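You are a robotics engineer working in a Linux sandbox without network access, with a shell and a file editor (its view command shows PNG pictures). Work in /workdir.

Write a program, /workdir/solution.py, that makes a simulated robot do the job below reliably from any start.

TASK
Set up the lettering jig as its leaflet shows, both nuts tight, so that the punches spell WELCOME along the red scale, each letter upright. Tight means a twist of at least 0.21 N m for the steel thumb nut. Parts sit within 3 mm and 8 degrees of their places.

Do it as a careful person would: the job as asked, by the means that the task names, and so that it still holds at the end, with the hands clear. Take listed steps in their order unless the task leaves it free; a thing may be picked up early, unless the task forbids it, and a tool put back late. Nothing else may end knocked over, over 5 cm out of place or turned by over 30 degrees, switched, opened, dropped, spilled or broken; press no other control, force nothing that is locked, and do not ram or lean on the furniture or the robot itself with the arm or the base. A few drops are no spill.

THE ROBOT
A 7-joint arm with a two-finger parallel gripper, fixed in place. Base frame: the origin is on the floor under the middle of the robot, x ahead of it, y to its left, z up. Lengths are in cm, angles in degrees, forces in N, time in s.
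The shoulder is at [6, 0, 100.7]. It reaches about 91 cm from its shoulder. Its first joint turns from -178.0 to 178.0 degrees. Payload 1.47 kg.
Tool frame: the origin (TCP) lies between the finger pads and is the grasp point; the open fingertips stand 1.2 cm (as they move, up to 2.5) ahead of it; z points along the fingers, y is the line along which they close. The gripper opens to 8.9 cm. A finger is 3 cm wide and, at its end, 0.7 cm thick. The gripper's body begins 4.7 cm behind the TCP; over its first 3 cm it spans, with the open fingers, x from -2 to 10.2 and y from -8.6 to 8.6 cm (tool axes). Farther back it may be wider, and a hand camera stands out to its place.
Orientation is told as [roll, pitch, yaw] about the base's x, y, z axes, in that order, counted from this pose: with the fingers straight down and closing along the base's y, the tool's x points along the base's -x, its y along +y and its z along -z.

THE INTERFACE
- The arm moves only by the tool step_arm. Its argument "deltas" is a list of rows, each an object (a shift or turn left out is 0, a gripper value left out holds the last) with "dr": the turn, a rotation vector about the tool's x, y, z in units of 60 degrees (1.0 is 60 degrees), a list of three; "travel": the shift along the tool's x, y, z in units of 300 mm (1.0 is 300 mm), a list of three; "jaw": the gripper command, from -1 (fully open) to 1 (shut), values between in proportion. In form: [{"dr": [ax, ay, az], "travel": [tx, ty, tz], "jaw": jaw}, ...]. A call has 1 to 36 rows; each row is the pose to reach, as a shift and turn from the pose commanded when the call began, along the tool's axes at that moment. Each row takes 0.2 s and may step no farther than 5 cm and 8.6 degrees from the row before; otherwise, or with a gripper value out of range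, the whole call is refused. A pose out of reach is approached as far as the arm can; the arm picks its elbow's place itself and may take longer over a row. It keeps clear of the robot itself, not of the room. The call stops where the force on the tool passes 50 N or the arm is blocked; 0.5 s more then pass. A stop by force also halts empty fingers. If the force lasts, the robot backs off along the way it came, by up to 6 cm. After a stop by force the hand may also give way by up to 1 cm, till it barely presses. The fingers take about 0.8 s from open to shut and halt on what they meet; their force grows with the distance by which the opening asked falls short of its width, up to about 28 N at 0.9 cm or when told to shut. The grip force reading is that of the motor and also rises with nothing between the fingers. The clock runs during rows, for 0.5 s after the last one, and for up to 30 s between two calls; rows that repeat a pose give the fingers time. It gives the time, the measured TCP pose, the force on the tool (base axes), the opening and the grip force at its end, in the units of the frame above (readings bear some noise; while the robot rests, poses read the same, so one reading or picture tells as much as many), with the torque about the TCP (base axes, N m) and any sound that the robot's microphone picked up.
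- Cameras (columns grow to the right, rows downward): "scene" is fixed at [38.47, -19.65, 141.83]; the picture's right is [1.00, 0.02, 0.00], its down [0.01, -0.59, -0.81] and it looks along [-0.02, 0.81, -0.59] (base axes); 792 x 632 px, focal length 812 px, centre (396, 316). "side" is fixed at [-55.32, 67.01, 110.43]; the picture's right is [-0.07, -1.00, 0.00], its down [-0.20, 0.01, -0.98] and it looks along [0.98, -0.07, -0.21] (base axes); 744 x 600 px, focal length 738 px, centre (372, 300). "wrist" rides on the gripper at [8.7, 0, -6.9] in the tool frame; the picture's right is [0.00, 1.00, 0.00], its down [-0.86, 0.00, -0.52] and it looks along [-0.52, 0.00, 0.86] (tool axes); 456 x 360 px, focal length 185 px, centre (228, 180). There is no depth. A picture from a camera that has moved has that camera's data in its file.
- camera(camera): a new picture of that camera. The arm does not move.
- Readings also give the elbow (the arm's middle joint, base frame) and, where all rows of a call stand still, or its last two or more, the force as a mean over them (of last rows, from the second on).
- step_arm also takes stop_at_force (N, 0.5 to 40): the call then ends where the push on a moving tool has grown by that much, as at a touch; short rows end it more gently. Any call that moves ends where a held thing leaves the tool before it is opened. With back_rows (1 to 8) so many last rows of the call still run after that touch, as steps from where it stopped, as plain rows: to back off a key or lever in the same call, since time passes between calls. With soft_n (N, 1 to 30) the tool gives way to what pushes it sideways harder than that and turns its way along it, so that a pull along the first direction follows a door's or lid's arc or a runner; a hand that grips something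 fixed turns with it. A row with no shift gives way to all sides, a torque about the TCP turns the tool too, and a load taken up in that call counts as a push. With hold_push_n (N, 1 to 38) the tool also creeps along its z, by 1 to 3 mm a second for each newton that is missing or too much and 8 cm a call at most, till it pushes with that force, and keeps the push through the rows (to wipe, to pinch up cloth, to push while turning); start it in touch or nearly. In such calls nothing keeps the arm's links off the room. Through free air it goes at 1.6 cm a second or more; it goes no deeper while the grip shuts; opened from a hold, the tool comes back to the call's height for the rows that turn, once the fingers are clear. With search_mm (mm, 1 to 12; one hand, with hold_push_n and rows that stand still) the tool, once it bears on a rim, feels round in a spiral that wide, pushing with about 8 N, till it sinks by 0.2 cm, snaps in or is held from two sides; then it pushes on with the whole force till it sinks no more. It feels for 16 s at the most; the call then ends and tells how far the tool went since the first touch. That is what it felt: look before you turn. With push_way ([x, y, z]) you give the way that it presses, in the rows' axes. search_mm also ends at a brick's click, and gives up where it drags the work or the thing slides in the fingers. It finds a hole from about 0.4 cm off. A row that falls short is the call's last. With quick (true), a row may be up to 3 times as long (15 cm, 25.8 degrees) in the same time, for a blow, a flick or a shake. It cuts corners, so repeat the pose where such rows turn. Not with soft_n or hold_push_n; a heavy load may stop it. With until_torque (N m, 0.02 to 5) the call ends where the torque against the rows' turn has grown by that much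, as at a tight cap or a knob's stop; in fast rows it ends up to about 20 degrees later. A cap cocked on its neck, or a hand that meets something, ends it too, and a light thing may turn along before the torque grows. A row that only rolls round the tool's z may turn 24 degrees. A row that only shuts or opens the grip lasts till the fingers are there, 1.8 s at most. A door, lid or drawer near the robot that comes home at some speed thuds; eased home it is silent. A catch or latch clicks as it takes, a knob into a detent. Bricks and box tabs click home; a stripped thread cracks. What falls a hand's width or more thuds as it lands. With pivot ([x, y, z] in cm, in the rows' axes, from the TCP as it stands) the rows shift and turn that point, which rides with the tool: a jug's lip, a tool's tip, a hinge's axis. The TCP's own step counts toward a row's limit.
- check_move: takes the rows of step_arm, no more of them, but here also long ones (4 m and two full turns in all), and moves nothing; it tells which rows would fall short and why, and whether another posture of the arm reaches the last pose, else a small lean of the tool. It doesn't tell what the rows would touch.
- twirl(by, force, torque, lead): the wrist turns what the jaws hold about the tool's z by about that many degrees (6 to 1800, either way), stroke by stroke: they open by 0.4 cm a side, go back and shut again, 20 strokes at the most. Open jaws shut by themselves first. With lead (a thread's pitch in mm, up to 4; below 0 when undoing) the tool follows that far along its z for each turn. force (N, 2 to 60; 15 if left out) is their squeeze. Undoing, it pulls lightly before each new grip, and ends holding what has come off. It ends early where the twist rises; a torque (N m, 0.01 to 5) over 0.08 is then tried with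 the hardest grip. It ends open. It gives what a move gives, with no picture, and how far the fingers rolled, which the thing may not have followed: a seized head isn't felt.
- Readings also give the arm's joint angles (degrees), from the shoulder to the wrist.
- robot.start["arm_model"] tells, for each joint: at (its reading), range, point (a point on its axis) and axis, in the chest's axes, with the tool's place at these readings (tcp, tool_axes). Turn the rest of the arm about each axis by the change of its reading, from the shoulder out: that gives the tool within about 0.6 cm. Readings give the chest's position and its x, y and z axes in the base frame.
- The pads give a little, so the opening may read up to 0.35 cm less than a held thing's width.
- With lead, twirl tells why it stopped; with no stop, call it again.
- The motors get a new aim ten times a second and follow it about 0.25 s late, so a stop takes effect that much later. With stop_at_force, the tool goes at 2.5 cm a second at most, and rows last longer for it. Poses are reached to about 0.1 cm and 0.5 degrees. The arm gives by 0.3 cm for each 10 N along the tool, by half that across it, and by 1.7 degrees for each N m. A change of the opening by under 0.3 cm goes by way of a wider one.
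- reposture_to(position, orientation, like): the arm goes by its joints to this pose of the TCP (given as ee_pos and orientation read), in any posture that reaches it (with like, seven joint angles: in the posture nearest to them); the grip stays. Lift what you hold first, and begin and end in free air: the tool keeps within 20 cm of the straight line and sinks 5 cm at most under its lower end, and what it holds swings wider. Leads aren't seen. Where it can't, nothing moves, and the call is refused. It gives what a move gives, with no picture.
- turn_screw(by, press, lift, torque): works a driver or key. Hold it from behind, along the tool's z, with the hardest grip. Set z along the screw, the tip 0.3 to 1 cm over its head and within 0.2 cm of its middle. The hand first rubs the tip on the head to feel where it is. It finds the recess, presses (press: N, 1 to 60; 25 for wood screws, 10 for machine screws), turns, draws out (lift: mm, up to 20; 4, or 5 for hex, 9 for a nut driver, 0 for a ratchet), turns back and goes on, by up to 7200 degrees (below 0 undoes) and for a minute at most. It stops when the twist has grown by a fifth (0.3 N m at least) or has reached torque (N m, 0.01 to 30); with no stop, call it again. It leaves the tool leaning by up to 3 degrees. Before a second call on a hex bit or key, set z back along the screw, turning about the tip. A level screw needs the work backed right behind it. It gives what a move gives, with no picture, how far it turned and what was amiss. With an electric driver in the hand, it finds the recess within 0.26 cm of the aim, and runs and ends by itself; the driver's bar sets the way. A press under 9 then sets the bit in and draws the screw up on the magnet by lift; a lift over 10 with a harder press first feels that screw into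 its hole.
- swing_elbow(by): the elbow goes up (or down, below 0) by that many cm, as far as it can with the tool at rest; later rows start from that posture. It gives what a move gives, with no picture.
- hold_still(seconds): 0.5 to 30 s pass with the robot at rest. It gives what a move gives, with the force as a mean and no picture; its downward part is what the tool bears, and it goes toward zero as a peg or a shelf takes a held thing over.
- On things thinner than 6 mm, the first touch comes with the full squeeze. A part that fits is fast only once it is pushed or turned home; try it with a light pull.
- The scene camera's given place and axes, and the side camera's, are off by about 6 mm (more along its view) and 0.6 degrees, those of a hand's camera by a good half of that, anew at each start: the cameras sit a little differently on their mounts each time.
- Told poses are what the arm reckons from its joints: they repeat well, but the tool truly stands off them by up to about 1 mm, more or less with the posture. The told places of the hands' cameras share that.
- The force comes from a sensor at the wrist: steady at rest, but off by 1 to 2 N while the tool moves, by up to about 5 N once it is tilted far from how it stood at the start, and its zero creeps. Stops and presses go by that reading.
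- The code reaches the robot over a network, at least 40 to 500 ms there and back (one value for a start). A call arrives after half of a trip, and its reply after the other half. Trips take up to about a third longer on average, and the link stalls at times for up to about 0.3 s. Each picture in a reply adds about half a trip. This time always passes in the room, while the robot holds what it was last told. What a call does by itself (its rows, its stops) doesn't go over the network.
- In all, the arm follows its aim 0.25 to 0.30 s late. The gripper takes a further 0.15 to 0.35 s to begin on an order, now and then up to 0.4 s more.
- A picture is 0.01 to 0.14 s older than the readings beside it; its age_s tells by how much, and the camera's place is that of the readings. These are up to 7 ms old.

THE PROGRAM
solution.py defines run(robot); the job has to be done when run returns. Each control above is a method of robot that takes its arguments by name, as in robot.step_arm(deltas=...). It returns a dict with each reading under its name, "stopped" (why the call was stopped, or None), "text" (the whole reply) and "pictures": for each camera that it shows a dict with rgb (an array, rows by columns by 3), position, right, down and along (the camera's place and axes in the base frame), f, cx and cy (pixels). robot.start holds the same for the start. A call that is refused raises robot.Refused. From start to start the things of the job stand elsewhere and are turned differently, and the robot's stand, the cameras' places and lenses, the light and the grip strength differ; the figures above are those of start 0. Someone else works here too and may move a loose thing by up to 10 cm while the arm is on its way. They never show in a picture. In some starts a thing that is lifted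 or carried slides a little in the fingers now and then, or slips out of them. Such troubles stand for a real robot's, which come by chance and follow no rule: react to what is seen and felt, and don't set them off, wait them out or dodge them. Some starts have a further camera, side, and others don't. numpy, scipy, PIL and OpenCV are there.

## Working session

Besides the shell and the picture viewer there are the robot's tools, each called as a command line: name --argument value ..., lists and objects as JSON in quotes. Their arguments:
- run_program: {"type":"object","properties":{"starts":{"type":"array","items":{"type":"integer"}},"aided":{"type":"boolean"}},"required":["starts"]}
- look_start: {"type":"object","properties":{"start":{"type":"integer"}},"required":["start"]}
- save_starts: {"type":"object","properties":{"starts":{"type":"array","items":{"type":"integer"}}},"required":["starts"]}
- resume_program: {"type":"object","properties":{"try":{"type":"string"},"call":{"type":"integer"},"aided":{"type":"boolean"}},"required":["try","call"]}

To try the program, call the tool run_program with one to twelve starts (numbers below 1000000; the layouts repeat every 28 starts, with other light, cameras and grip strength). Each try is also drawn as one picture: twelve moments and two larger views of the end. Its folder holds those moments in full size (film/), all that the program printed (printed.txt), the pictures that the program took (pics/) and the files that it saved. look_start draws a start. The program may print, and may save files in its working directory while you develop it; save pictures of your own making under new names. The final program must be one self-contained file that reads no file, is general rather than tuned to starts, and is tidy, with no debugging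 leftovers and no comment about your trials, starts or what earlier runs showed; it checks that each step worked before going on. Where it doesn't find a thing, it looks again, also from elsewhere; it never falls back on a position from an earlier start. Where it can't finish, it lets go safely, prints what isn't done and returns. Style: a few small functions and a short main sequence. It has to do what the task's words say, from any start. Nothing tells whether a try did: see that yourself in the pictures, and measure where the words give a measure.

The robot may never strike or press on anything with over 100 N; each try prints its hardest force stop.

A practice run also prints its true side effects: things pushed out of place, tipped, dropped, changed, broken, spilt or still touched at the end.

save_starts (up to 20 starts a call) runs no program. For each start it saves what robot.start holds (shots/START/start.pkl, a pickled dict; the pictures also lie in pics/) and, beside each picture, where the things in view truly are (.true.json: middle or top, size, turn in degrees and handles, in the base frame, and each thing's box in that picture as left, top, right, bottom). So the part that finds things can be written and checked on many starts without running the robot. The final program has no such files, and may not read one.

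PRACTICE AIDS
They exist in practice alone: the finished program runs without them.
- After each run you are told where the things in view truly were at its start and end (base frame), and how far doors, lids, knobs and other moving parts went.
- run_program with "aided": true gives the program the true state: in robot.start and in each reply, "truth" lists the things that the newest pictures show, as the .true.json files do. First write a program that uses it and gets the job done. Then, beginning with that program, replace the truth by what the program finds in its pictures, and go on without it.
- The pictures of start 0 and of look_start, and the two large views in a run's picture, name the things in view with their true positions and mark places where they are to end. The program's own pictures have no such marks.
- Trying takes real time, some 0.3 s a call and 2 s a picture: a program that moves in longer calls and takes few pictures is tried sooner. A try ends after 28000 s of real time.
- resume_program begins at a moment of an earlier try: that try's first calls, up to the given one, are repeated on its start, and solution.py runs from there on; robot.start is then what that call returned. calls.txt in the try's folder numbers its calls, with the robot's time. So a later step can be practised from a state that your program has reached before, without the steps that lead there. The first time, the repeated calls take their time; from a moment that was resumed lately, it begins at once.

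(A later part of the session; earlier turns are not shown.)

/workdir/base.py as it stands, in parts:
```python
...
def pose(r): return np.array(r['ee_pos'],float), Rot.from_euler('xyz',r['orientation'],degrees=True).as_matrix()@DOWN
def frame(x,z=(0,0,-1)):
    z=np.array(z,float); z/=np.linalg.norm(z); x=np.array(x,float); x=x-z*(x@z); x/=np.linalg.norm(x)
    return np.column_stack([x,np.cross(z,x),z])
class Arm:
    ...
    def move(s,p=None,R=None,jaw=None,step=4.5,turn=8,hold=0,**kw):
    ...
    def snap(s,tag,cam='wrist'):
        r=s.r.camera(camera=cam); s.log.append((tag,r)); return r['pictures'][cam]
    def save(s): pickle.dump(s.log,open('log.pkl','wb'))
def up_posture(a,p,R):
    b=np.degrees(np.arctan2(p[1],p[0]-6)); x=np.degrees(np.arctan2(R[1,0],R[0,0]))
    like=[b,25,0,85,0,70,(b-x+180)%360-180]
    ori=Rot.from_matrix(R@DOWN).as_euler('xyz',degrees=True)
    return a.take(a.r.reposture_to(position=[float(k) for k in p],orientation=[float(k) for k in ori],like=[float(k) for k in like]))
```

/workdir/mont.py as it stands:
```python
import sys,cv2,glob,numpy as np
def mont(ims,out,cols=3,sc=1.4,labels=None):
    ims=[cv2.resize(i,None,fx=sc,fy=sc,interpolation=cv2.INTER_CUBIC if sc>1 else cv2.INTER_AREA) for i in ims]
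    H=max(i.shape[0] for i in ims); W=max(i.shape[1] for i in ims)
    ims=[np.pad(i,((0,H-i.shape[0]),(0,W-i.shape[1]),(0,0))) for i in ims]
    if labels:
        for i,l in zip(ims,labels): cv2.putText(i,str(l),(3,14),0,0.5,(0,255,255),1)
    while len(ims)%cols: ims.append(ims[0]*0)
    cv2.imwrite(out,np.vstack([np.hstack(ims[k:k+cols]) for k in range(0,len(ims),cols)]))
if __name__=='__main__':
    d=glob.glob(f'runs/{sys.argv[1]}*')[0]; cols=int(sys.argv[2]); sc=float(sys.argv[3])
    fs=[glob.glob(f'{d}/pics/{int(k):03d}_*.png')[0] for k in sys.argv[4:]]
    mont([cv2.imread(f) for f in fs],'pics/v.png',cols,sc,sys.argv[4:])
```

```bash
cd /workdir; cut -c1-200 runs/006_start8/printed.txt | head -30
```

```text
t: 1.7
ee_pos: [22.65, 51.7, 103.96]
orientation: [0.0, -0.1, -45.0]
ft_force: [-0.4, 0.2, 0.2]
torque: [-0.04, -0.05, 0.0]
finger_gap: 8.87
finger_force: 0.1
joint angles: [70.8, 12.8, 1.6, 89.1, -0.4, 78.2, -62.5]
elbow: [9.68, 11.0, 128.1]
chest position: [0.03, 0.01, 100.68]
chest axes: [[1.0, 0.0, 0.0], [0.0, 1.0, 0.0], [0.0, 0.0, 1.0]]
a err [-0.03 -0.01  0.02] [67.0, 33.8, 2.3, 87.9, -1.6, 58.3, -65.4] 3.8 None
a err [-0.03 -0.09 -0.04] [59.3, 28.7, 1.5, 98.1, -0.7, 53.2, -73.9] 5.6 None
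a err [0.04 0.1  0.03] [80.4, 24.3, -11.2, 99.9, 5.5, 56.2, 22.3] 9.2 None
a err [-0.09 -0.01 -0.01] [88.4, 36.5, -25.6, 87.5, 17.4, 60.0, 103.4] 12.8 None
a err [ 0.02 -0.   -0.02] [90.8, 45.9, -22.7, 72.8, 17.7, 64.9, 111.9] 14.4 None
a err [ 0.07 -0.02 -0.02] [85.4, 34.3, -25.1, 92.6, 16.5, 56.8, 100.1] 16.2 None
a err [-0.05 -0.05  0.  ] [96.3, 41.5, -22.6, 80.2, 17.0, 61.4, 115.6] 18.2 None
t err [0.04 0.   0.02] [93.8, 27.0, -25.7, 103.8, 14.2, 52.6, 106.8] 20.0 None
t err [-0.05  0.03  0.03] [92.7, 35.2, -23.6, 106.2, 19.7, 42.6, 103.3] 21.4 None
push [-0.08 -5.35  3.04] [-0.6, -0.4, -0.1] True 23.9
push [-0.07 -5.35  3.06] [-0.9, -1.1, 0.5] True 25.3
push [-0.06 -5.35  3.08] [-0.1, -0.4, -0.2] True 26.9
push [-0.06 -5.34  3.07] [-0.4, -0.8, 0.4] True 28.0
push [-0.04 -5.34  3.12] [-0.7, -1.0, 0.5] True 29.5
a err [0.05 0.01 0.06] [87.7, 36.4, -24.6, 87.3, 16.4, 59.9, 104.1] 32.9 None
{'stopped': None, 'text': 'would fall short: row 1 (row 1: the arm is stretched; short by 10.1 cm and 0.0 degrees; no clear posture reaches the last pose from here; it does with the tool turned by [30
```

```bash
cd /workdir; cat > body.py <<'E'
def run(robot):
    a=Arm(robot)
    A=np.array([28.3,57.3,74]); B=np.array([50.2,29,74.]); y=np.radians(-45)
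    u=np.array([np.cos(y),np.sin(y),0]); v=np.array([-u[1],u[0],0]); z=np.array([0,0,1.])
    for k in range(8):
        r=a.move(a.p+v*.12,hold=3); print(((a.p-A)@np.array([u,v,z]).T).round(2),r['ft_force'],r['stopped'])
        if np.linalg.norm(r['ft_force'])>33: break
    a.snap('x')
E
cat base.py body.py > solution.py; tail -12 runs/006_start8/calls.txt | cut -c1-150
```

```text
16 20.0 s step_arm
17 21.4 s step_arm
18 23.9 s step_arm
19 25.3 s step_arm
20 26.9 s step_arm
21 28.0 s step_arm
22 29.5 s step_arm
23 30.4 s step_arm
24 31.5 s step_arm
25 32.9 s step_arm
26 33.0 s camera
27 33.2 s check_move
```

resume_program --try "runs/006_start8" --call 22

```text
start 8: the program ran to its end; ended at 41 s after 9 calls; force stops 0; side effects: jig base is still touched; picture: runs/007_start8/film.png
truly, at the start (base frame, cm): blank door plate middle [39.9, 30.0, 75.9], turned -45.0 degrees; blue guide bar middle [44.5, 34.7, 76.6], turned -45.0 degrees; black spacer middle [59.7, 12.8, 75.5], turned -179.0 degrees; black spacer middle [44.3, 19.0, 74.7], turned 137.0 degrees; green letter punch middle [45.8, 43.3, 78.4], turned -45.0 degrees; red letter punch middle [48.9, 40.2, 78.4], turned -45.0 degrees; red letter punch middle [52.0, 37.1, 78.4], turned -45.0 degrees; yellow letter punch middle [55.1, 34.0, 78.4], turned -45.0 degrees; purple letter punch middle [58.3, 30.9, 78.4], turned -45.0 degrees; orange letter punch middle [64.5, 24.6, 78.4], turned -45.0 degrees; blue letter punch middle [67.6, 21.5, 78.4], turned -45.0 degrees; steel thumb nut middle [52.1, 41.9, 75.0], turned -48.0 degrees; steel thumb nut middle [51.3, 10.4, 74.6], turned -130.0 degrees; jig anvil middle [28.3, 57.3, 77.3], turned -45.0 degrees; white letter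 punch middle [42.7, 46.4, 78.4], turned -45.0 degrees; jig leaflet middle [41.7, 71.4, 87.9], turned -45.0 degrees
truly, at the end (base frame, cm): blank door plate middle [39.9, 30.0, 75.9], turned -45.0 degrees; blue guide bar middle [44.5, 34.7, 76.6], turned -45.0 degrees; black spacer middle [59.7, 12.8, 75.5], turned -179.0 degrees; black spacer middle [44.3, 19.0, 74.7], turned 137.0 degrees; green letter punch middle [45.8, 43.3, 78.4], turned -45.0 degrees; red letter punch middle [48.9, 40.2, 78.4], turned -45.0 degrees; red letter punch middle [52.0, 37.1, 78.4], turned -45.0 degrees; yellow letter punch middle [55.1, 34.0, 78.4], turned -45.0 degrees; purple letter punch middle [58.3, 30.9, 78.4], turned -45.0 degrees; orange letter punch middle [64.5, 24.6, 78.4], turned -45.0 degrees; blue letter punch middle [67.6, 21.5, 78.4], turned -45.0 degrees; steel thumb nut middle [52.1, 41.9, 75.0], turned -48.0 degrees; steel thumb nut middle [51.3, 10.4, 74.6], turned -130.0 degrees; jig anvil middle [28.4, 57.4, 77.3], turned -45.0 degrees; white letter punch middle [42.7, 46.4, 78.4], turned -45.0 degrees; jig leaflet middle [41.7, 71.4, 87.9], turned -45.0 degrees
[-0.08 -5.32  3.06] [-2.4, -3.5, 2.6] None
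[-0.08 -5.32  3.07] [-3.4, -3.8, 2.2] None
[-0.08 -5.32  3.07] [-5.1, -6.7, 4.0] None
[-0.08 -5.3   3.07] [-7.0, -9.6, 5.5] None
[-0.08 -5.3   3.08] [-8.5, -13.0, 7.0] None
[-0.08 -5.29  3.08] [-9.5, -13.2, 6.3] None
[-0.1  -5.16  3.07] [-9.8, -13.2, 6.9] None
[-0.11 -5.15  3.07] [-11.4, -14.4, 7.7] None
```

```bash
cd /workdir; cat > body.py <<'E'
def run(robot):
    a=Arm(robot)
    A=np.array([21.2,57.3,74]); B=np.array([43.1,29,74.]); y=np.radians(-45)
    u=np.array([np.cos(y),np.sin(y),0]); v=np.array([-u[1],u[0],0]); z=np.array([0,0,1.])
    def go(tag,p,x,t=0,jaw=None,snap=True):
        R=frame(x)@Rot.from_euler('y',t,degrees=True).as_matrix()
        r=a.move(p,R,jaw,hold=2)
        print(tag,'err',(a.p-p).round(2),r['joint angles'],r['t'],r['stopped'])
        if snap: a.snap(tag)
    r=up_posture(a,A+z*30-v*8,frame(-u))
    go('a',A+z*11,-u); go('a',A+z*10+u*9,-u); go('a',A+z*10+u*14-v*4,-u); go('a',A+z*10+u*0-v*4,-u,25)
    go('a',A+z*12-v*4,v); go('a',A+z*10-v*2+u*6,v,25); go('a',A+z*10-v*2-u*6,v,25)
    go('a',A+z*11,u); go('a',A+z*10-u*9,u); go('a',A+z*10-u*14-v*4,u); go('a',A+z*10-v*4,u,25)
    go('b',B+z*11-u*18-v*8,u);go('b',B+z*7-u*8-v*8,u);go('b',B+z*5-u*2-v*10,u);go('b',B+z*5+u*5-v*6,u,20)
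    go('b',B+z*11+u*12,u);go('b',B+z*11+u*12+v*7,u);go('b',B+z*11+u*2+v*7,u);go('b',B+z*11-u*12+v*7,u)
    go('b',B+z*11-u*12+v*7,v,20);go('b',B+z*11+v*7,v,20);go('b',B+z*11+u*12+v*7,v,20)
    go('b',B+z*5+u*10-v*6,v,20); go('b',B+z*5+u*6-v*12,v,20);go('b',B+z*6-u*4-v*14,v,20);go('b',B+z*6-u*14-v*14,v,20);go('b',B+z*12-u*8-v*5,v,20)
    go('b',B+z*11-u*10-v*5,-u);go('b',B+z*11+u*0-v*0,-u);go('b',B+z*11+u*15,-u);go('b',B+z*11+u*25-v*3,-u)
    go('g',B+z*14+u*35-v*5,-u,25,snap=False)
    for j in [-1,-.5,-.1,.2,.5,.7,1]:
        a.move(jaw=j,hold=6); a.snap('g'); print(j,a.last['finger_gap'])
    a.snap('s','scene')
    a.save()
E
cat base.py body.py > solution.py
```

```text
(no output)
```

run_program --starts '[5]'

```text
start 5: the program ran to its end; ended at 122 s after 79 calls; force stops 0; side effects: none; picture: runs/008_start5/film.png
truly, at the start (base frame, cm): blank door plate middle [32.8, 30.0, 75.9], turned -45.0 degrees; blue guide bar middle [30.7, 24.7, 74.8], turned -43.0 degrees; black spacer middle [48.2, 19.7, 75.5], turned -171.0 degrees; black spacer middle [38.2, 33.5, 75.5], turned 170.0 degrees; green letter punch middle [38.7, 43.3, 78.4], turned -45.0 degrees; red letter punch middle [41.9, 40.2, 78.4], turned -45.0 degrees; red letter punch middle [45.0, 37.1, 78.4], turned -45.0 degrees; yellow letter punch middle [48.1, 33.9, 78.4], turned -45.0 degrees; purple letter punch middle [51.2, 30.8, 78.4], turned -45.0 degrees; orange letter punch middle [57.4, 24.6, 78.4], turned -45.0 degrees; blue letter punch middle [60.5, 21.5, 78.4], turned -45.0 degrees; steel thumb nut middle [43.9, 44.9, 74.7], turned -50.0 degrees; steel thumb nut middle [40.3, 17.0, 74.8], turned -111.0 degrees; jig anvil middle [21.2, 57.3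, 77.3], turned -45.0 degrees; white letter punch middle [35.6, 46.4, 78.4], turned -45.0 degrees; jig leaflet middle [34.6, 71.4, 87.9], turned -45.0 degrees
truly, at the end (base frame, cm): blank door plate middle [32.8, 30.0, 75.9], turned -45.0 degrees; blue guide bar middle [30.7, 24.7, 74.8], turned -43.0 degrees; black spacer middle [48.2, 19.7, 75.5], turned -171.0 degrees; black spacer middle [38.2, 33.5, 75.5], turned 170.0 degrees; green letter punch middle [38.7, 43.3, 78.4], turned -45.0 degrees; red letter punch middle [41.9, 40.2, 78.4], turned -45.0 degrees; red letter punch middle [45.0, 37.1, 78.4], turned -45.0 degrees; yellow letter punch middle [48.1, 33.9, 78.4], turned -45.0 degrees; purple letter punch middle [51.2, 30.8, 78.4], turned -45.0 degrees; orange letter punch middle [57.4, 24.6, 78.4], turned -45.0 degrees; blue letter punch middle [60.5, 21.5, 78.4], turned -45.0 degrees; steel thumb nut middle [43.9, 44.9, 74.7], turned -50.0 degrees; steel thumb nut middle [40.3, 17.0, 74.8], turned -111.0 degrees; tarnished brass plate middle [81.7, -7.4, 75.1], turned -45.0 degrees; pink letter punch middle [54.3, 27.7, 78.4], turned -45.0 degrees; bag of polishing chalk middle [65.3, 34.6, 74.7]
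-4.2, 49.0, -64.9] 7.0 None
a err [-0.02  0.09  0.03] [56.0, 15.2, 7.8, 120.2, -3.0, 44.6, -69.2] 9.6 None
a err [ 0.05 -0.07 -0.01] [50.2, 21.9, 22.5, 117.4, 26.0, 33.9, -85.3] 12.5 None
a err [-0.03  0.01 -0.02] [82.1, 23.4, -5.4, 104.5, 2.7, 52.1, 30.6] 17.1 None
a err [-0.01  0.02 -0.01] [90.9, 15.7, -19.7, 129.5, -25.1, 14.6, 51.2] 19.9 None
a err [-0.03 -0.02 -0.01] [98.0, 25.8, -15.4, 113.0, -22.9, 24.2, 59.7] 22.7 None
a err [ 0.05  0.03 -0.01] [92.0, 32.3, -20.5, 94.5, 13.0, 55.9, 111.9] 27.3 None
a err [-0.02  0.04  0.07] [95.7, 42.7, -19.3, 79.0, 15.0, 60.8, 118.6] 30.0 None
a err [-0.04 -0.02 -0.03] [101.0, 42.7, -18.4, 79.0, 14.0, 60.4, 125.4] 32.5 None
a err [ 0.04 -0.02  0.05] [104.9, 40.4, -27.1, 85.9, -2.9, 72.6, 127.4] 35.4 None
b err [-0.06  0.02 -0.07] [98.0, -1.8, -35.5, 140.0, -1.0, 41.4, 108.3] 38.5 None
b err [ 0.1  -0.06 -0.01] [89.7, 1.5, -41.2, 145.2, 1.2, 33.7, 92.5] 41.2 None
b err [-0.05  0.05  0.05] [83.9, 1.7, -44.3, 149.8, 2.5, 28.9, 82.4] 43.7 None
b err [ 0.02 -0.02  0.04] [91.4, 15.8, -53.7, 141.2, -15.5, 28.4, 97.6] 46.4 None
b err [ 0.   -0.   -0.02] [61.7, 18.2, -39.5, 119.2, 15.9, 47.5, 57.6] 49.1 None
b err [ 0.01  0.03 -0.06] [57.1, 30.2, -35.1, 102.3, 20.8, 54.1, 58.4] 51.6 None
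b err [-0.04 -0.02  0.02] [68.9, 25.7, -35.7, 108.7, 18.7, 51.4, 69.2] 54.4 None
b err [-0.02 -0.05 -0.01] [80.5, 24.4, -31.9, 109.3, 16.2, 50.7, 85.7] 57.3 None
b err [0.06 0.03 0.05] [69.7, 13.5, -17.4, 129.5, 4.3, 17.9, 4.5] 61.8 None
b err [-0.06 -0.07  0.02] [53.5, 13.1, -14.2, 129.6, 15.2, 18.5, -18.4] 64.5 None
b err [ 0.01  0.01 -0.05] [40.4, 17.7, -14.4, 122.3, 26.5, 23.2, -40.5] 67.3 None
b err [-0.05 -0.03  0.03] [32.2, 7.8, -4.2, 147.5, 48.6, 8.4, -64.1] 70.2 None
b err [0.03 0.06 0.01] [33.8, -1.9, 0.1, 160.0, 57.9, 4.5, -68.3] 72.8 None
b err [-0.03  0.02 -0.04] [34.2, -11.7, 19.7, 170.5, 46.0, 1.2, -36.7] 75.5 None
b err [ 0.02 -0.06  0.03] [21.3, -13.7, 52.4, 169.6, 35.3, 1.4, -5.6] 78.2 None
b err [0.08 0.01 0.01] [7.1, -12.2, 45.0, 153.9, 22.0, 16.0, -11.9] 81.0 None
b err [-0.08  0.02 -0.04] [14.7, 1.1, 36.3, 137.2, -0.8, 42.0, -83.8] 85.5 None
b err [ 0.06 -0.01  0.04] [9.1, 10.7, 29.5, 126.3, -7.7, 44.3, -91.2] 88.2 None
b err [-0.03  0.01 -0.04] [-0.5, 17.5, 22.8, 116.7, -9.2, 47.5, -107.3] 91.2 None
b err [0.07 0.05 0.04] [-7.9, 21.4, 19.4, 110.7, -9.1, 49.6, -119.0] 93.9 None
g err [-0.03  0.01  0.  ] [-19.2, 45.6, 22.1, 67.9, 1.5, 86.9, -136.1] 96.8 None
-1 8.88
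-0.5 6.67
-0.1 4.89
0.2 3.59
0.5 2.19
0.7 1.27
1 0.0
```

```bash
cd /workdir; python3 - <<'E'
import pickle,cv2
from mont import mont
L=pickle.load(open('runs/008_start5/log.pkl','rb'))
im=[r['pictures'].get('wrist',{}).get('rgb') for t,r in L]
mont([im[k][...,::-1] for k in [1,5,12,13,17,19,22,23,24]],'pics/v.png',3,1.35,[1,5,12,13,17,19,22,23,24])
E
```

```text
(no output)
```

View /workdir/pics/v.png

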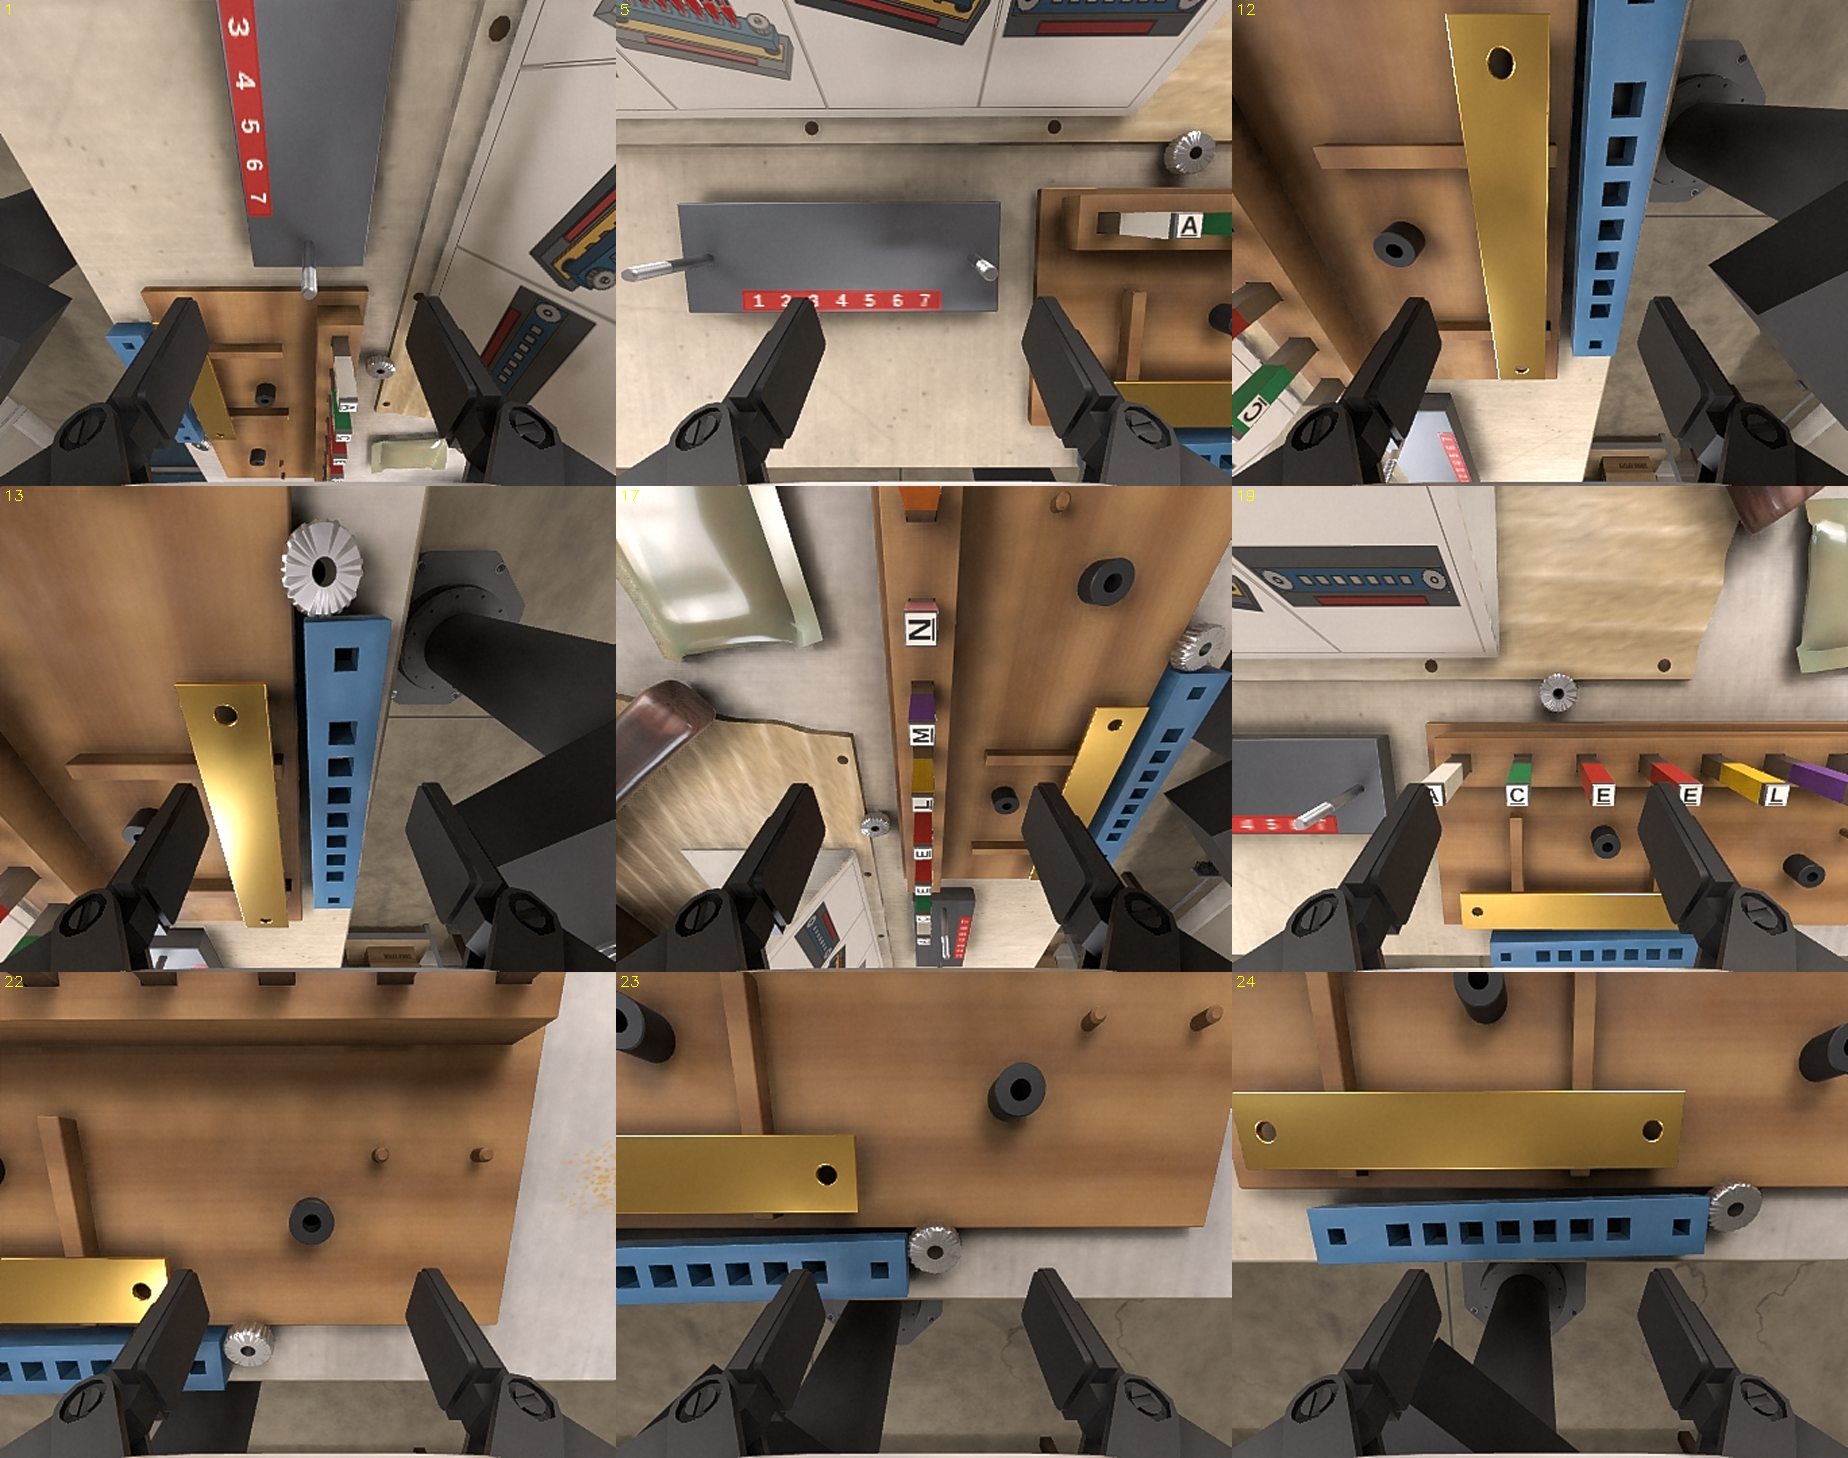

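```bash
cd /workdir; python3 - <<'E'
import pickle,cv2,numpy as np
from mont import mont
L=pickle.load(open('runs/008_start5/log.pkl','rb'))
im=[r['pictures'].get('wrist',{}).get('rgb') for t,r in L]
def crop(k,x,y,s=45): 
    return np.clip(255*(im[k][max(0,y-s):y+s,max(0,x-s):x+s,::-1]/255.)**.75,0,255).astype(np.uint8)
mont([crop(13,238,60),crop(14,228,100),crop(23,236,205),crop(17,410,120),crop(23,297,88),crop(5,270,195),crop(5,45,198),crop(0,228,45),crop(32,140,250),crop(38,228,250),crop(37,228,250),crop(35,200,250)],'pics/v.png',4,4.5)
import glob
from base import *
for i in range(8):
    s=pickle.load(open(f'shots/{i}/start.pkl','rb')); p,R=pose(s); w=s['pictures']['wrist']
    print((R.T@(w['position']-p)).round(2),(R.T@w['along']).round(4),(R.T@w['right']).round(4))
E
```

```text
Traceback (most recent call last):
  File "<stdin>", line 7, in <module>
  File "<stdin>", line 6, in crop
TypeError: 'NoneType' object is not subscriptable
```

View /workdir/pics/v.png

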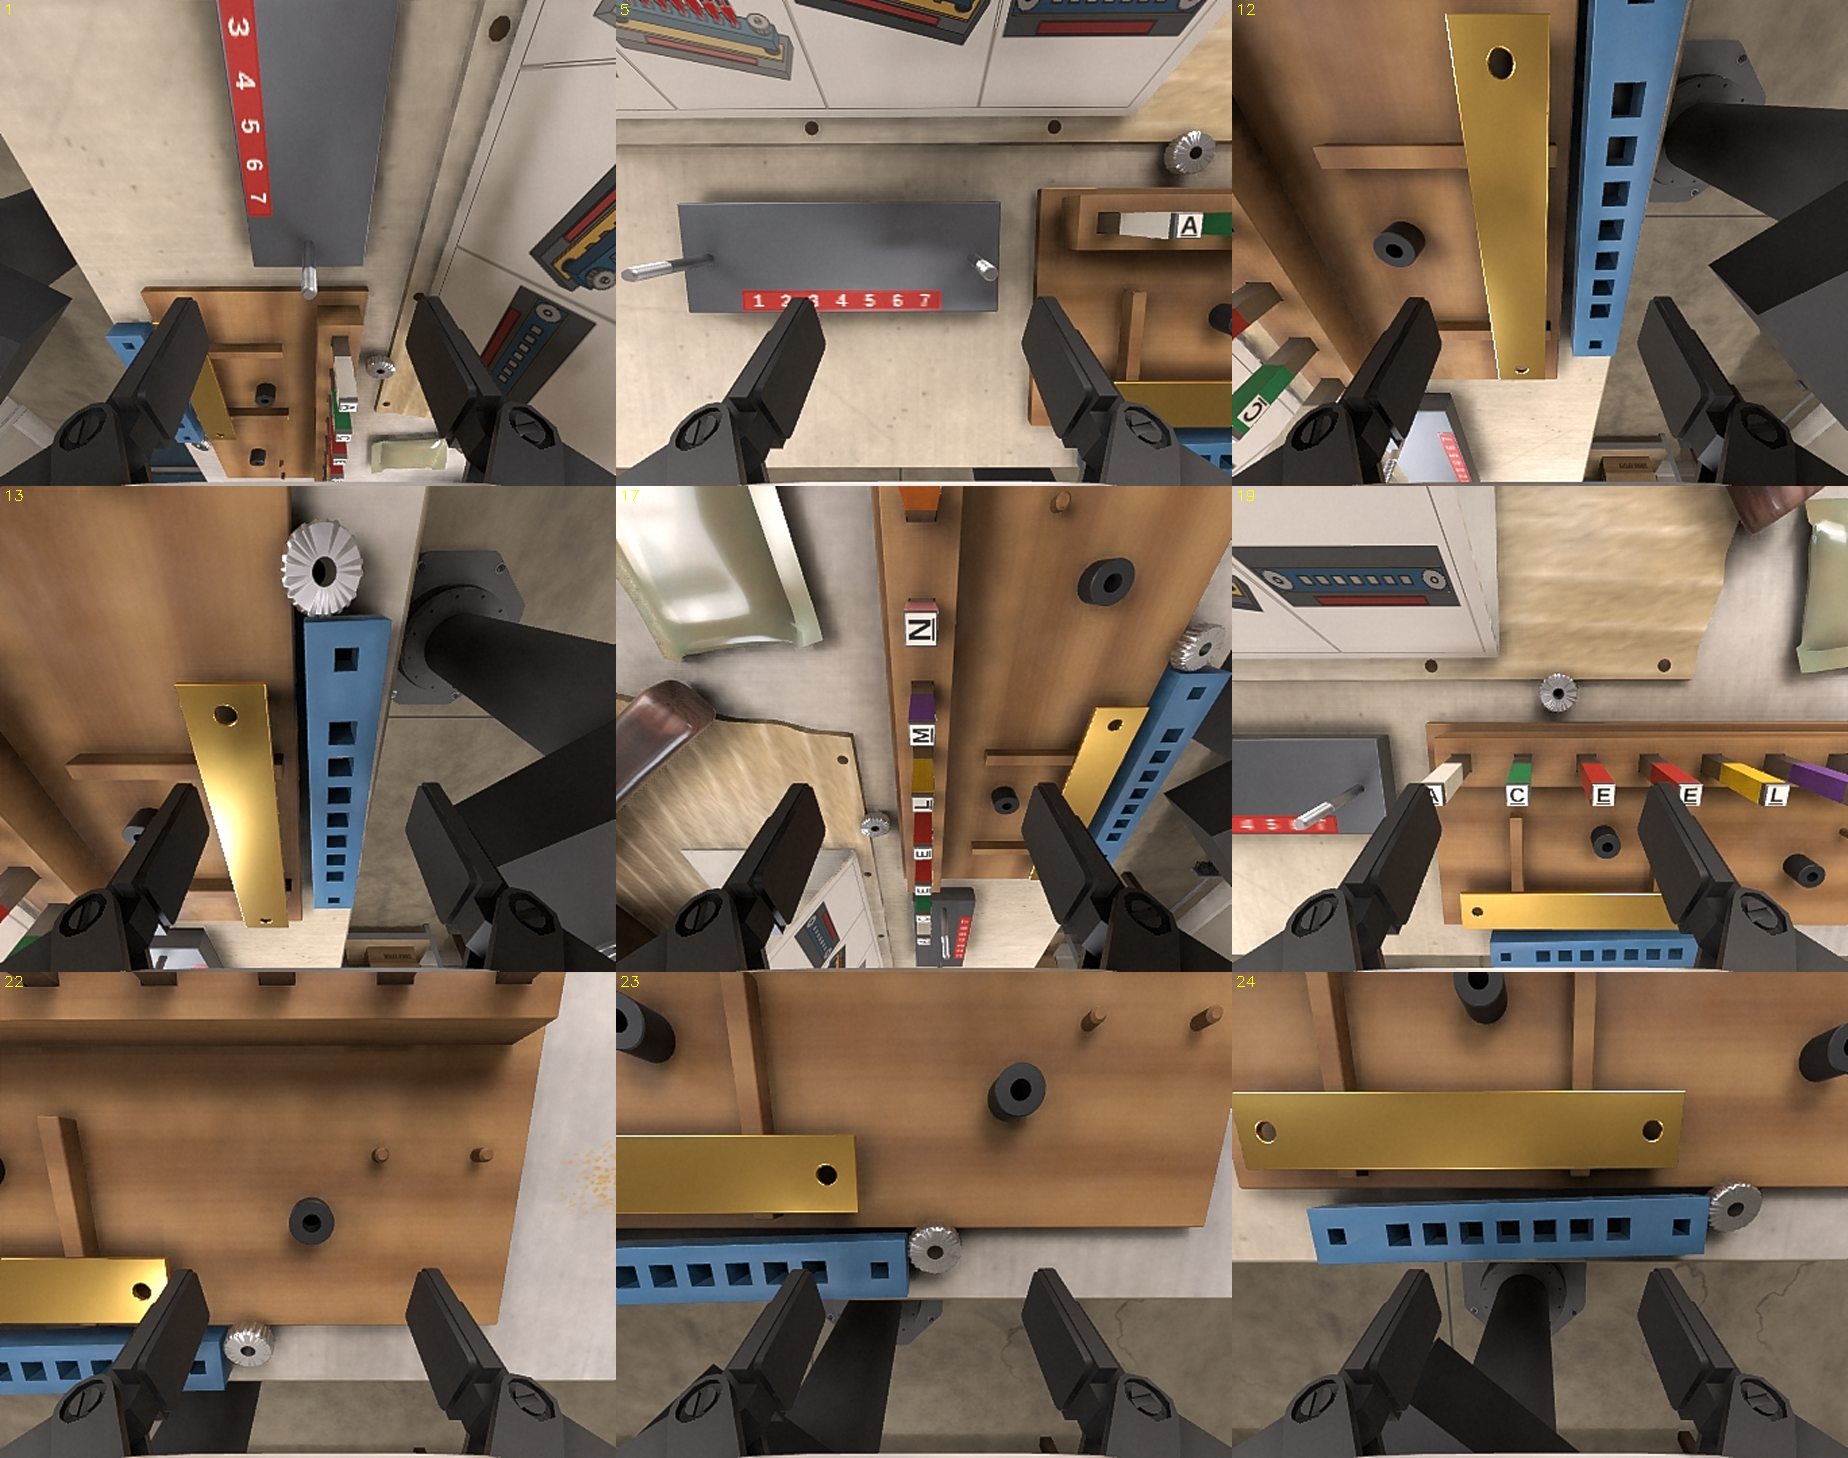

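```bash
cd /workdir; python3 - <<'E'
import pickle,cv2,numpy as np
from mont import mont
L=pickle.load(open('runs/008_start5/log.pkl','rb'))
im=[r['pictures'].get('wrist',{}).get('rgb') for t,r in L]
def crop(k,x,y,s=45): 
    return np.clip(255*(im[k][max(0,y-s):y+s,max(0,x-s):x+s,::-1]/255.)**.75,0,255).astype(np.uint8)
mont([crop(13,238,60),crop(14,228,100),crop(23,236,205),crop(17,410,120),crop(23,297,88),crop(5,270,195),crop(5,45,198),crop(0,228,45),crop(31,140,250),crop(37,228,250),crop(36,228,250),crop(34,200,250)],'pics/v2.png',4,4)
import glob
from base import *
for i in range(8):
    s=pickle.load(open(f'shots/{i}/start.pkl','rb')); p,R=pose(s); w=s['pictures']['wrist']
    print((R.T@(w['position']-p)).round(2),(R.T@w['along']).round(4),(R.T@w['right']).round(4))
E
```

```text
[ 8.67  0.08 -6.97] [-0.5171  0.0011  0.8559] [ 1.2e-03  1.0e+00 -5.0e-04]
[ 8.64  0.07 -6.99] [-0.5174  0.0014  0.8557] [-0.0011  1.     -0.0023]
[ 8.75 -0.   -6.97] [-0.5178 -0.001   0.8555] [-4.e-04  1.e+00  9.e-04]
[ 8.77 -0.01 -6.97] [-5.175e-01 -2.000e-04  8.556e-01] [-7.e-04  1.e+00 -3.e-04]
[ 8.65 -0.1  -6.97] [-5.175e-01  2.000e-04  8.557e-01] [3.e-04 1.e+00 0.e+00]
[ 8.73  0.01 -6.98] [-0.5174  0.001   0.8558] [ 2.0e-04  1.0e+00 -1.1e-03]
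[ 8.61  0.02 -6.95] [-5.173e-01 -4.000e-04  8.558e-01] [3.e-04 1.e+00 6.e-04]
[ 8.67 -0.09 -6.96] [-5.151e-01  2.000e-04  8.572e-01] [-8.e-04  1.e+00 -8.e-04]
```

View /workdir/pics/v2.png

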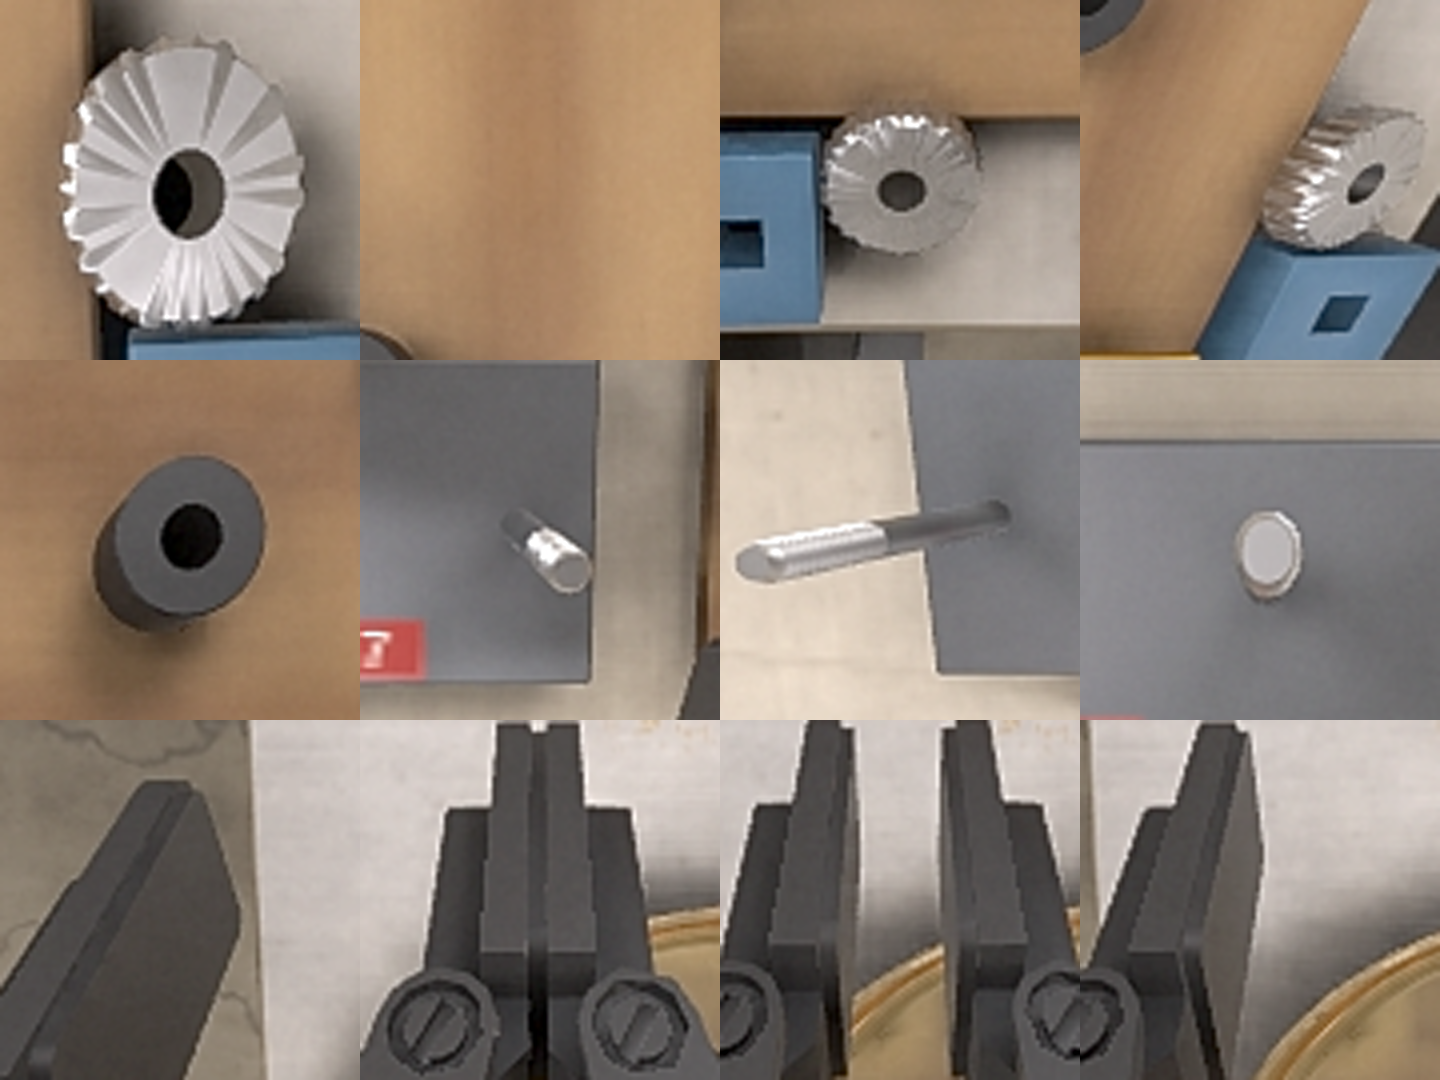

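```bash
cd /workdir; python3 - <<'E'
import pickle,numpy as np
from base import *
L=pickle.load(open('runs/008_start5/log.pkl','rb'))
for t,r in L[:31:3]:
    p,R=pose(r); w=r['pictures']['wrist']
    print((R.T@(w['position']-p)).round(2),(R.T@w['along']).round(4),(R.T@w['right']).round(4),r['chest position'],r['chest axes'][0])
print(r['text'])
E
cat > geo.py <<'E'
import pickle,numpy as np,cv2,sys
from scipy.optimize import least_squares
from scipy.ndimage import map_coordinates
from scipy.spatial.transform import Rotation as Rot
from base import pose
from mont import mont
L=[r for t,r in pickle.load(open('runs/008_start5/log.pkl','rb'))][:31]
V=[]
for r in L:
    w=r['pictures']['wrist']; V.append(dict(img=cv2.GaussianBlur(w['rgb'].astype(np.float32),(0,0),.6),c=w['position'],R=np.column_stack([w['right'],w['down'],w['along']]),f=w['f'],rgb=w['rgb']))
G=dict(cx=0,cy=0,cz=0,rx=0,ry=0,rz=0,df=0,k1=0,
 ax=21.2,ay=57.3,ayaw=-45,aL=11.3,aW=4,aH=1.8,sL=7,s0=-3.8,s1=-2.4,stud=9.3,studr=.4,
 bx=43.1,by=29,byaw=-45,bH=.8,kL=19.8,k0=5.2,k1v=8.8,kH=3,r0=-13,r1=-3,rW=.4,re=2,rH=1.8,pitch=4.4,pv=7,pH=8,pw=.6,
 px=32.8,py=30,pyaw=-45,pz=2.1,pL=10.8,pW=1.8,ph=9.3,pr=.5,
 gx=30.7,gy=24.7,gyaw=-43,gz=1.6,gL=10.8,gW=1.6,gp=2.0,gh=.65,gs=9.3,gsh=.5,
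 sx=48.2,sy=19.7,sz=2.2,sr=1.1,si=.45)
def seg(a,b,n=None):
    a=np.array(a,float);b=np.array(b,float); n=n or 3
    t=(np.arange(n)+.5)/n; t=.1+.8*t
    return np.hstack([a+t[:,None]*(b-a),np.tile((b-a)/np.linalg.norm(b-a),(n,1))])
def rect(x0,x1,y0,y1,z,nx=3,ny=3): return np.vstack([seg((x0,y0,z),(x1,y0,z),nx),seg((x0,y1,z),(x1,y1,z),nx),seg((x0,y0,z),(x0,y1,z),ny),seg((x1,y0,z),(x1,y1,z),ny)])
def circ(x,y,z,r,n=12):
    a=np.arange(n)*2*np.pi/n; return np.column_stack([x+r*np.cos(a),y+r*np.sin(a),z+0*a,-np.sin(a),np.cos(a),0*a])
def place(E,x,y,yaw):
    R=Rot.from_euler('z',yaw,degrees=True).as_matrix(); return np.hstack([E[:,:3]@R.T+[x,y,74],E[:,3:]@R.T])
def model(g):
    class o: pass
    o.__dict__; o=type('o',(),g)
    A=np.vstack([rect(-o.aL,o.aL,-o.aW,o.aW,o.aH,20,8),rect(-o.sL,o.sL,o.s0,o.s1,o.aH,20,3),circ(o.stud,0,6.7,o.studr,8),circ(-o.stud,0,6.7,o.studr,8)])
    B=np.vstack([rect(-21,21,-9.5,9.5,o.bH,30,14),rect(-o.kL,o.kL,o.k0,o.k1v,o.kH,30,4),rect(o.r0-o.rW,o.r0+o.rW,-4,o.re,o.rH,1,6)[1:],rect(o.r1-o.rW,o.r1+o.rW,-4,o.re,o.rH,1,6)[1:]]+[rect(k*o.pitch-o.pw,k*o.pitch+o.pw,o.pv-o.pw,o.pv+o.pw,o.pH,2,2) for k in range(-4,5)])
    P=np.vstack([rect(-o.pL,o.pL,-o.pW,o.pW,o.pz,20,5),circ(o.ph,0,o.pz,o.pr),circ(-o.ph,0,o.pz,o.pr)])
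    Gd=np.vstack([rect(-o.gL,o.gL,-o.gW,o.gW,o.gz,20,5)]+[rect(k*o.gp-o.gh,k*o.gp+o.gh,-o.gh,o.gh,o.gz,2,2) for k in range(-3,4)]+[rect(k*o.gs-o.gsh,k*o.gs+o.gsh,-o.gsh,o.gsh,o.gz,2,2) for k in (-1,1)])
    S=np.vstack([circ(0,0,o.sz,o.sr,20),circ(0,0,o.sz,o.si)])
    return np.vstack([place(A,o.ax,o.ay,o.ayaw),place(B,o.bx,o.by,o.byaw),place(P,o.px,o.py,o.pyaw),place(Gd,o.gx,o.gy,o.gyaw),place(S,o.sx,o.sy,0)])
def proj(v,g,P):
    R=v['R']@Rot.from_rotvec([g['rx'],g['ry'],g['rz']],degrees=True).as_matrix(); c=v['c']+v['R']@[g['cx'],g['cy'],g['cz']]
    X=(P-c)@R; q=X[:,:2]/np.maximum(X[:,2:],.1); q=q*(1+g['k1']*(q**2).sum(1,keepdims=True))
    return q*(v['f']+g['df'])+[227.5,179.5],X[:,2]
def match(v,g,E,rad):
    q,z=proj(v,g,E[:,:3]); t=proj(v,g,E[:,:3]+.01*E[:,3:])[0]-q; t/=np.linalg.norm(t,axis=1,keepdims=True)+1e-9; n=np.column_stack([-t[:,1],t[:,0]])
    ok=(z>3)&(z<26)&(q[:,0]>8)&(q[:,0]<448)&(q[:,1]>8)&((q[:,1]<210)|((abs(q[:,0]-228)<55)&(q[:,1]<320)))
    s=np.arange(-rad-1,rad+1.01,.5)
    prof=0
    for d in(-1,0,1):
        xy=(q+d*t)[:,None]+s[None,:,None]*n[:,None]
        prof=prof+cv2.remap(v['img'],xy[...,0].astype(np.float32),xy[...,1].astype(np.float32),cv2.INTER_CUBIC)/3
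    gr=np.linalg.norm(prof[:,2:]-prof[:,:-2],axis=2); s=s[1:-1]
    pk=(gr[:,1:-1]>gr[:,:-2])&(gr[:,1:-1]>=gr[:,2:]); k=np.argmax(gr[:,1:-1]*pk*np.exp(-(s[1:-1]/rad)**2),1)+1; i=np.arange(len(k))
    a,b,c=gr[i,k-1],gr[i,k],gr[i,k+1]; off=s[k]+.25*(a-c)/(a-2*b+c-1e-9)
    ok&=pk[i,k-1]&(b>8)
    return ok,n,(n*q).sum(1)+off
def solve(keys,rad,it=2):
  for _ in range(it):
    E=model(G); M=[match(v,G,E,rad) for v in V]
    def res(x):
        g=dict(G,**dict(zip(keys,x))); E=model(g)
        return np.concatenate([((proj(v,g,E[ok,:3])[0]*n[ok]).sum(1)-d[ok]) for v,(ok,n,d) in zip(V,M)])
    r=least_squares(res,[G[k] for k in keys],loss='cauchy',f_scale=rad/6,max_nfev=8); G.update(zip(keys,r.x)); print(rad,len(r.fun),np.median(abs(r.fun)).round(3))
cam=['cx','cy','cz','rx','ry','rz']; pos=['ax','ay','ayaw','bx','by','byaw','px','py','pyaw','gx','gy','gyaw','sx','sy']
solve(cam+pos,8,3); solve(cam+pos,5,2)
rest=[k for k in G if k not in cam+pos+['df','k1']]
solve(cam+pos+rest,5,3); solve(cam+pos+rest,3,3); solve(cam+pos+rest,2,2)
print({k:round(float(x),3) for k,x in G.items()})
ims=[]
for k in [5,12,19,24]:
    v=V[k]; im=cv2.resize(v['rgb'][...,::-1],None,fx=2,fy=2,interpolation=cv2.INTER_CUBIC); q,z=proj(v,G,model(G)[:,:3])
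    for p in q[z>2]: cv2.circle(im,tuple(np.clip((p+.5)*2-.5,-9,9999).round().astype(int)),1,(0,255,0),-1)
    ims.append(im)
mont(ims,'pics/v.png',2,1)
solve(cam+pos+rest+['df','k1'],2,2); print({k:round(float(G[k]),3) for k in cam+['df','k1','aH','bH','pH']})
E
python3 geo.py
```

```text
8 4649 0.777
8 4565 0.503
8 4549 0.5
5 4499 0.45
5 4501 0.45
5 4503 0.294
5 4504 0.269
5 4507 0.249
3 4479 0.225
3 4475 0.217
3 4474 0.216
2 4437 0.209
2 4437 0.206
{'cx': 0.039, 'cy': -0.184, 'cz': 0.678, 'rx': -0.112, 'ry': -0.081, 'rz': 0.264, 'df': 0.0, 'k1': 0.0, 'ax': 21.245, 'ay': 57.343, 'ayaw': -45.079, 'aL': 11.278, 'aW': 3.93, 'aH': 1.779, 'sL': 7.224, 's0': -3.912, 's1': -2.335, 'stud': 9.389, 'studr': 0.323, 'bx': 43.149, 'by': 29.025, 'byaw': -45.048, 'bH': 0.742, 'kL': 19.492, 'k0': 5.199, 'k1v': 8.788, 'kH': 2.994, 'r0': -13.179, 'r1': -2.858, 'rW': 0.367, 're': 2.135, 'rH': 1.776, 'pitch': 4.403, 'pv': 6.967, 'pH': 8.037, 'pw': 0.54, 'px': 32.8, 'py': 30.024, 'pyaw': -45.05, 'pz': 2.071, 'pL': 10.785, 'pW': 1.806, 'ph': 9.408, 'pr': 0.452, 'gx': 30.673, 'gy': 24.78, 'gyaw': -43.549, 'gz': 1.601, 'gL': 10.795, 'gW': 1.602, 'gp': 2.003, 'gh': 0.625, 'gs': 9.411, 'gsh': 0.452, 'sx': 48.142, 'sy': 19.737, 'sz': 2.174, 'sr': 1.094, 'si': 0.435}
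2 4436 0.206
2 4437 0.206
{'cx': 0.04, 'cy': -0.184, 'cz': 0.687, 'rx': -0.111, 'ry': -0.085, 'rz': 0.263, 'df': -0.099, 'k1': -0.0, 'aH': 1.782, 'bH': 0.744, 'pH': 8.037}Traceback (most recent call last):
  File "<stdin>", line 5, in <module>
  File "/workdir/base.py", line 4, in pose
    def pose(r): return np.array(r['ee_pos'],float), Rot.from_euler('xyz',r['orientation'],degrees=True).as_matrix()@DOWN
                                 ~^^^^^^^^^^
KeyError: 'ee_pos'
```

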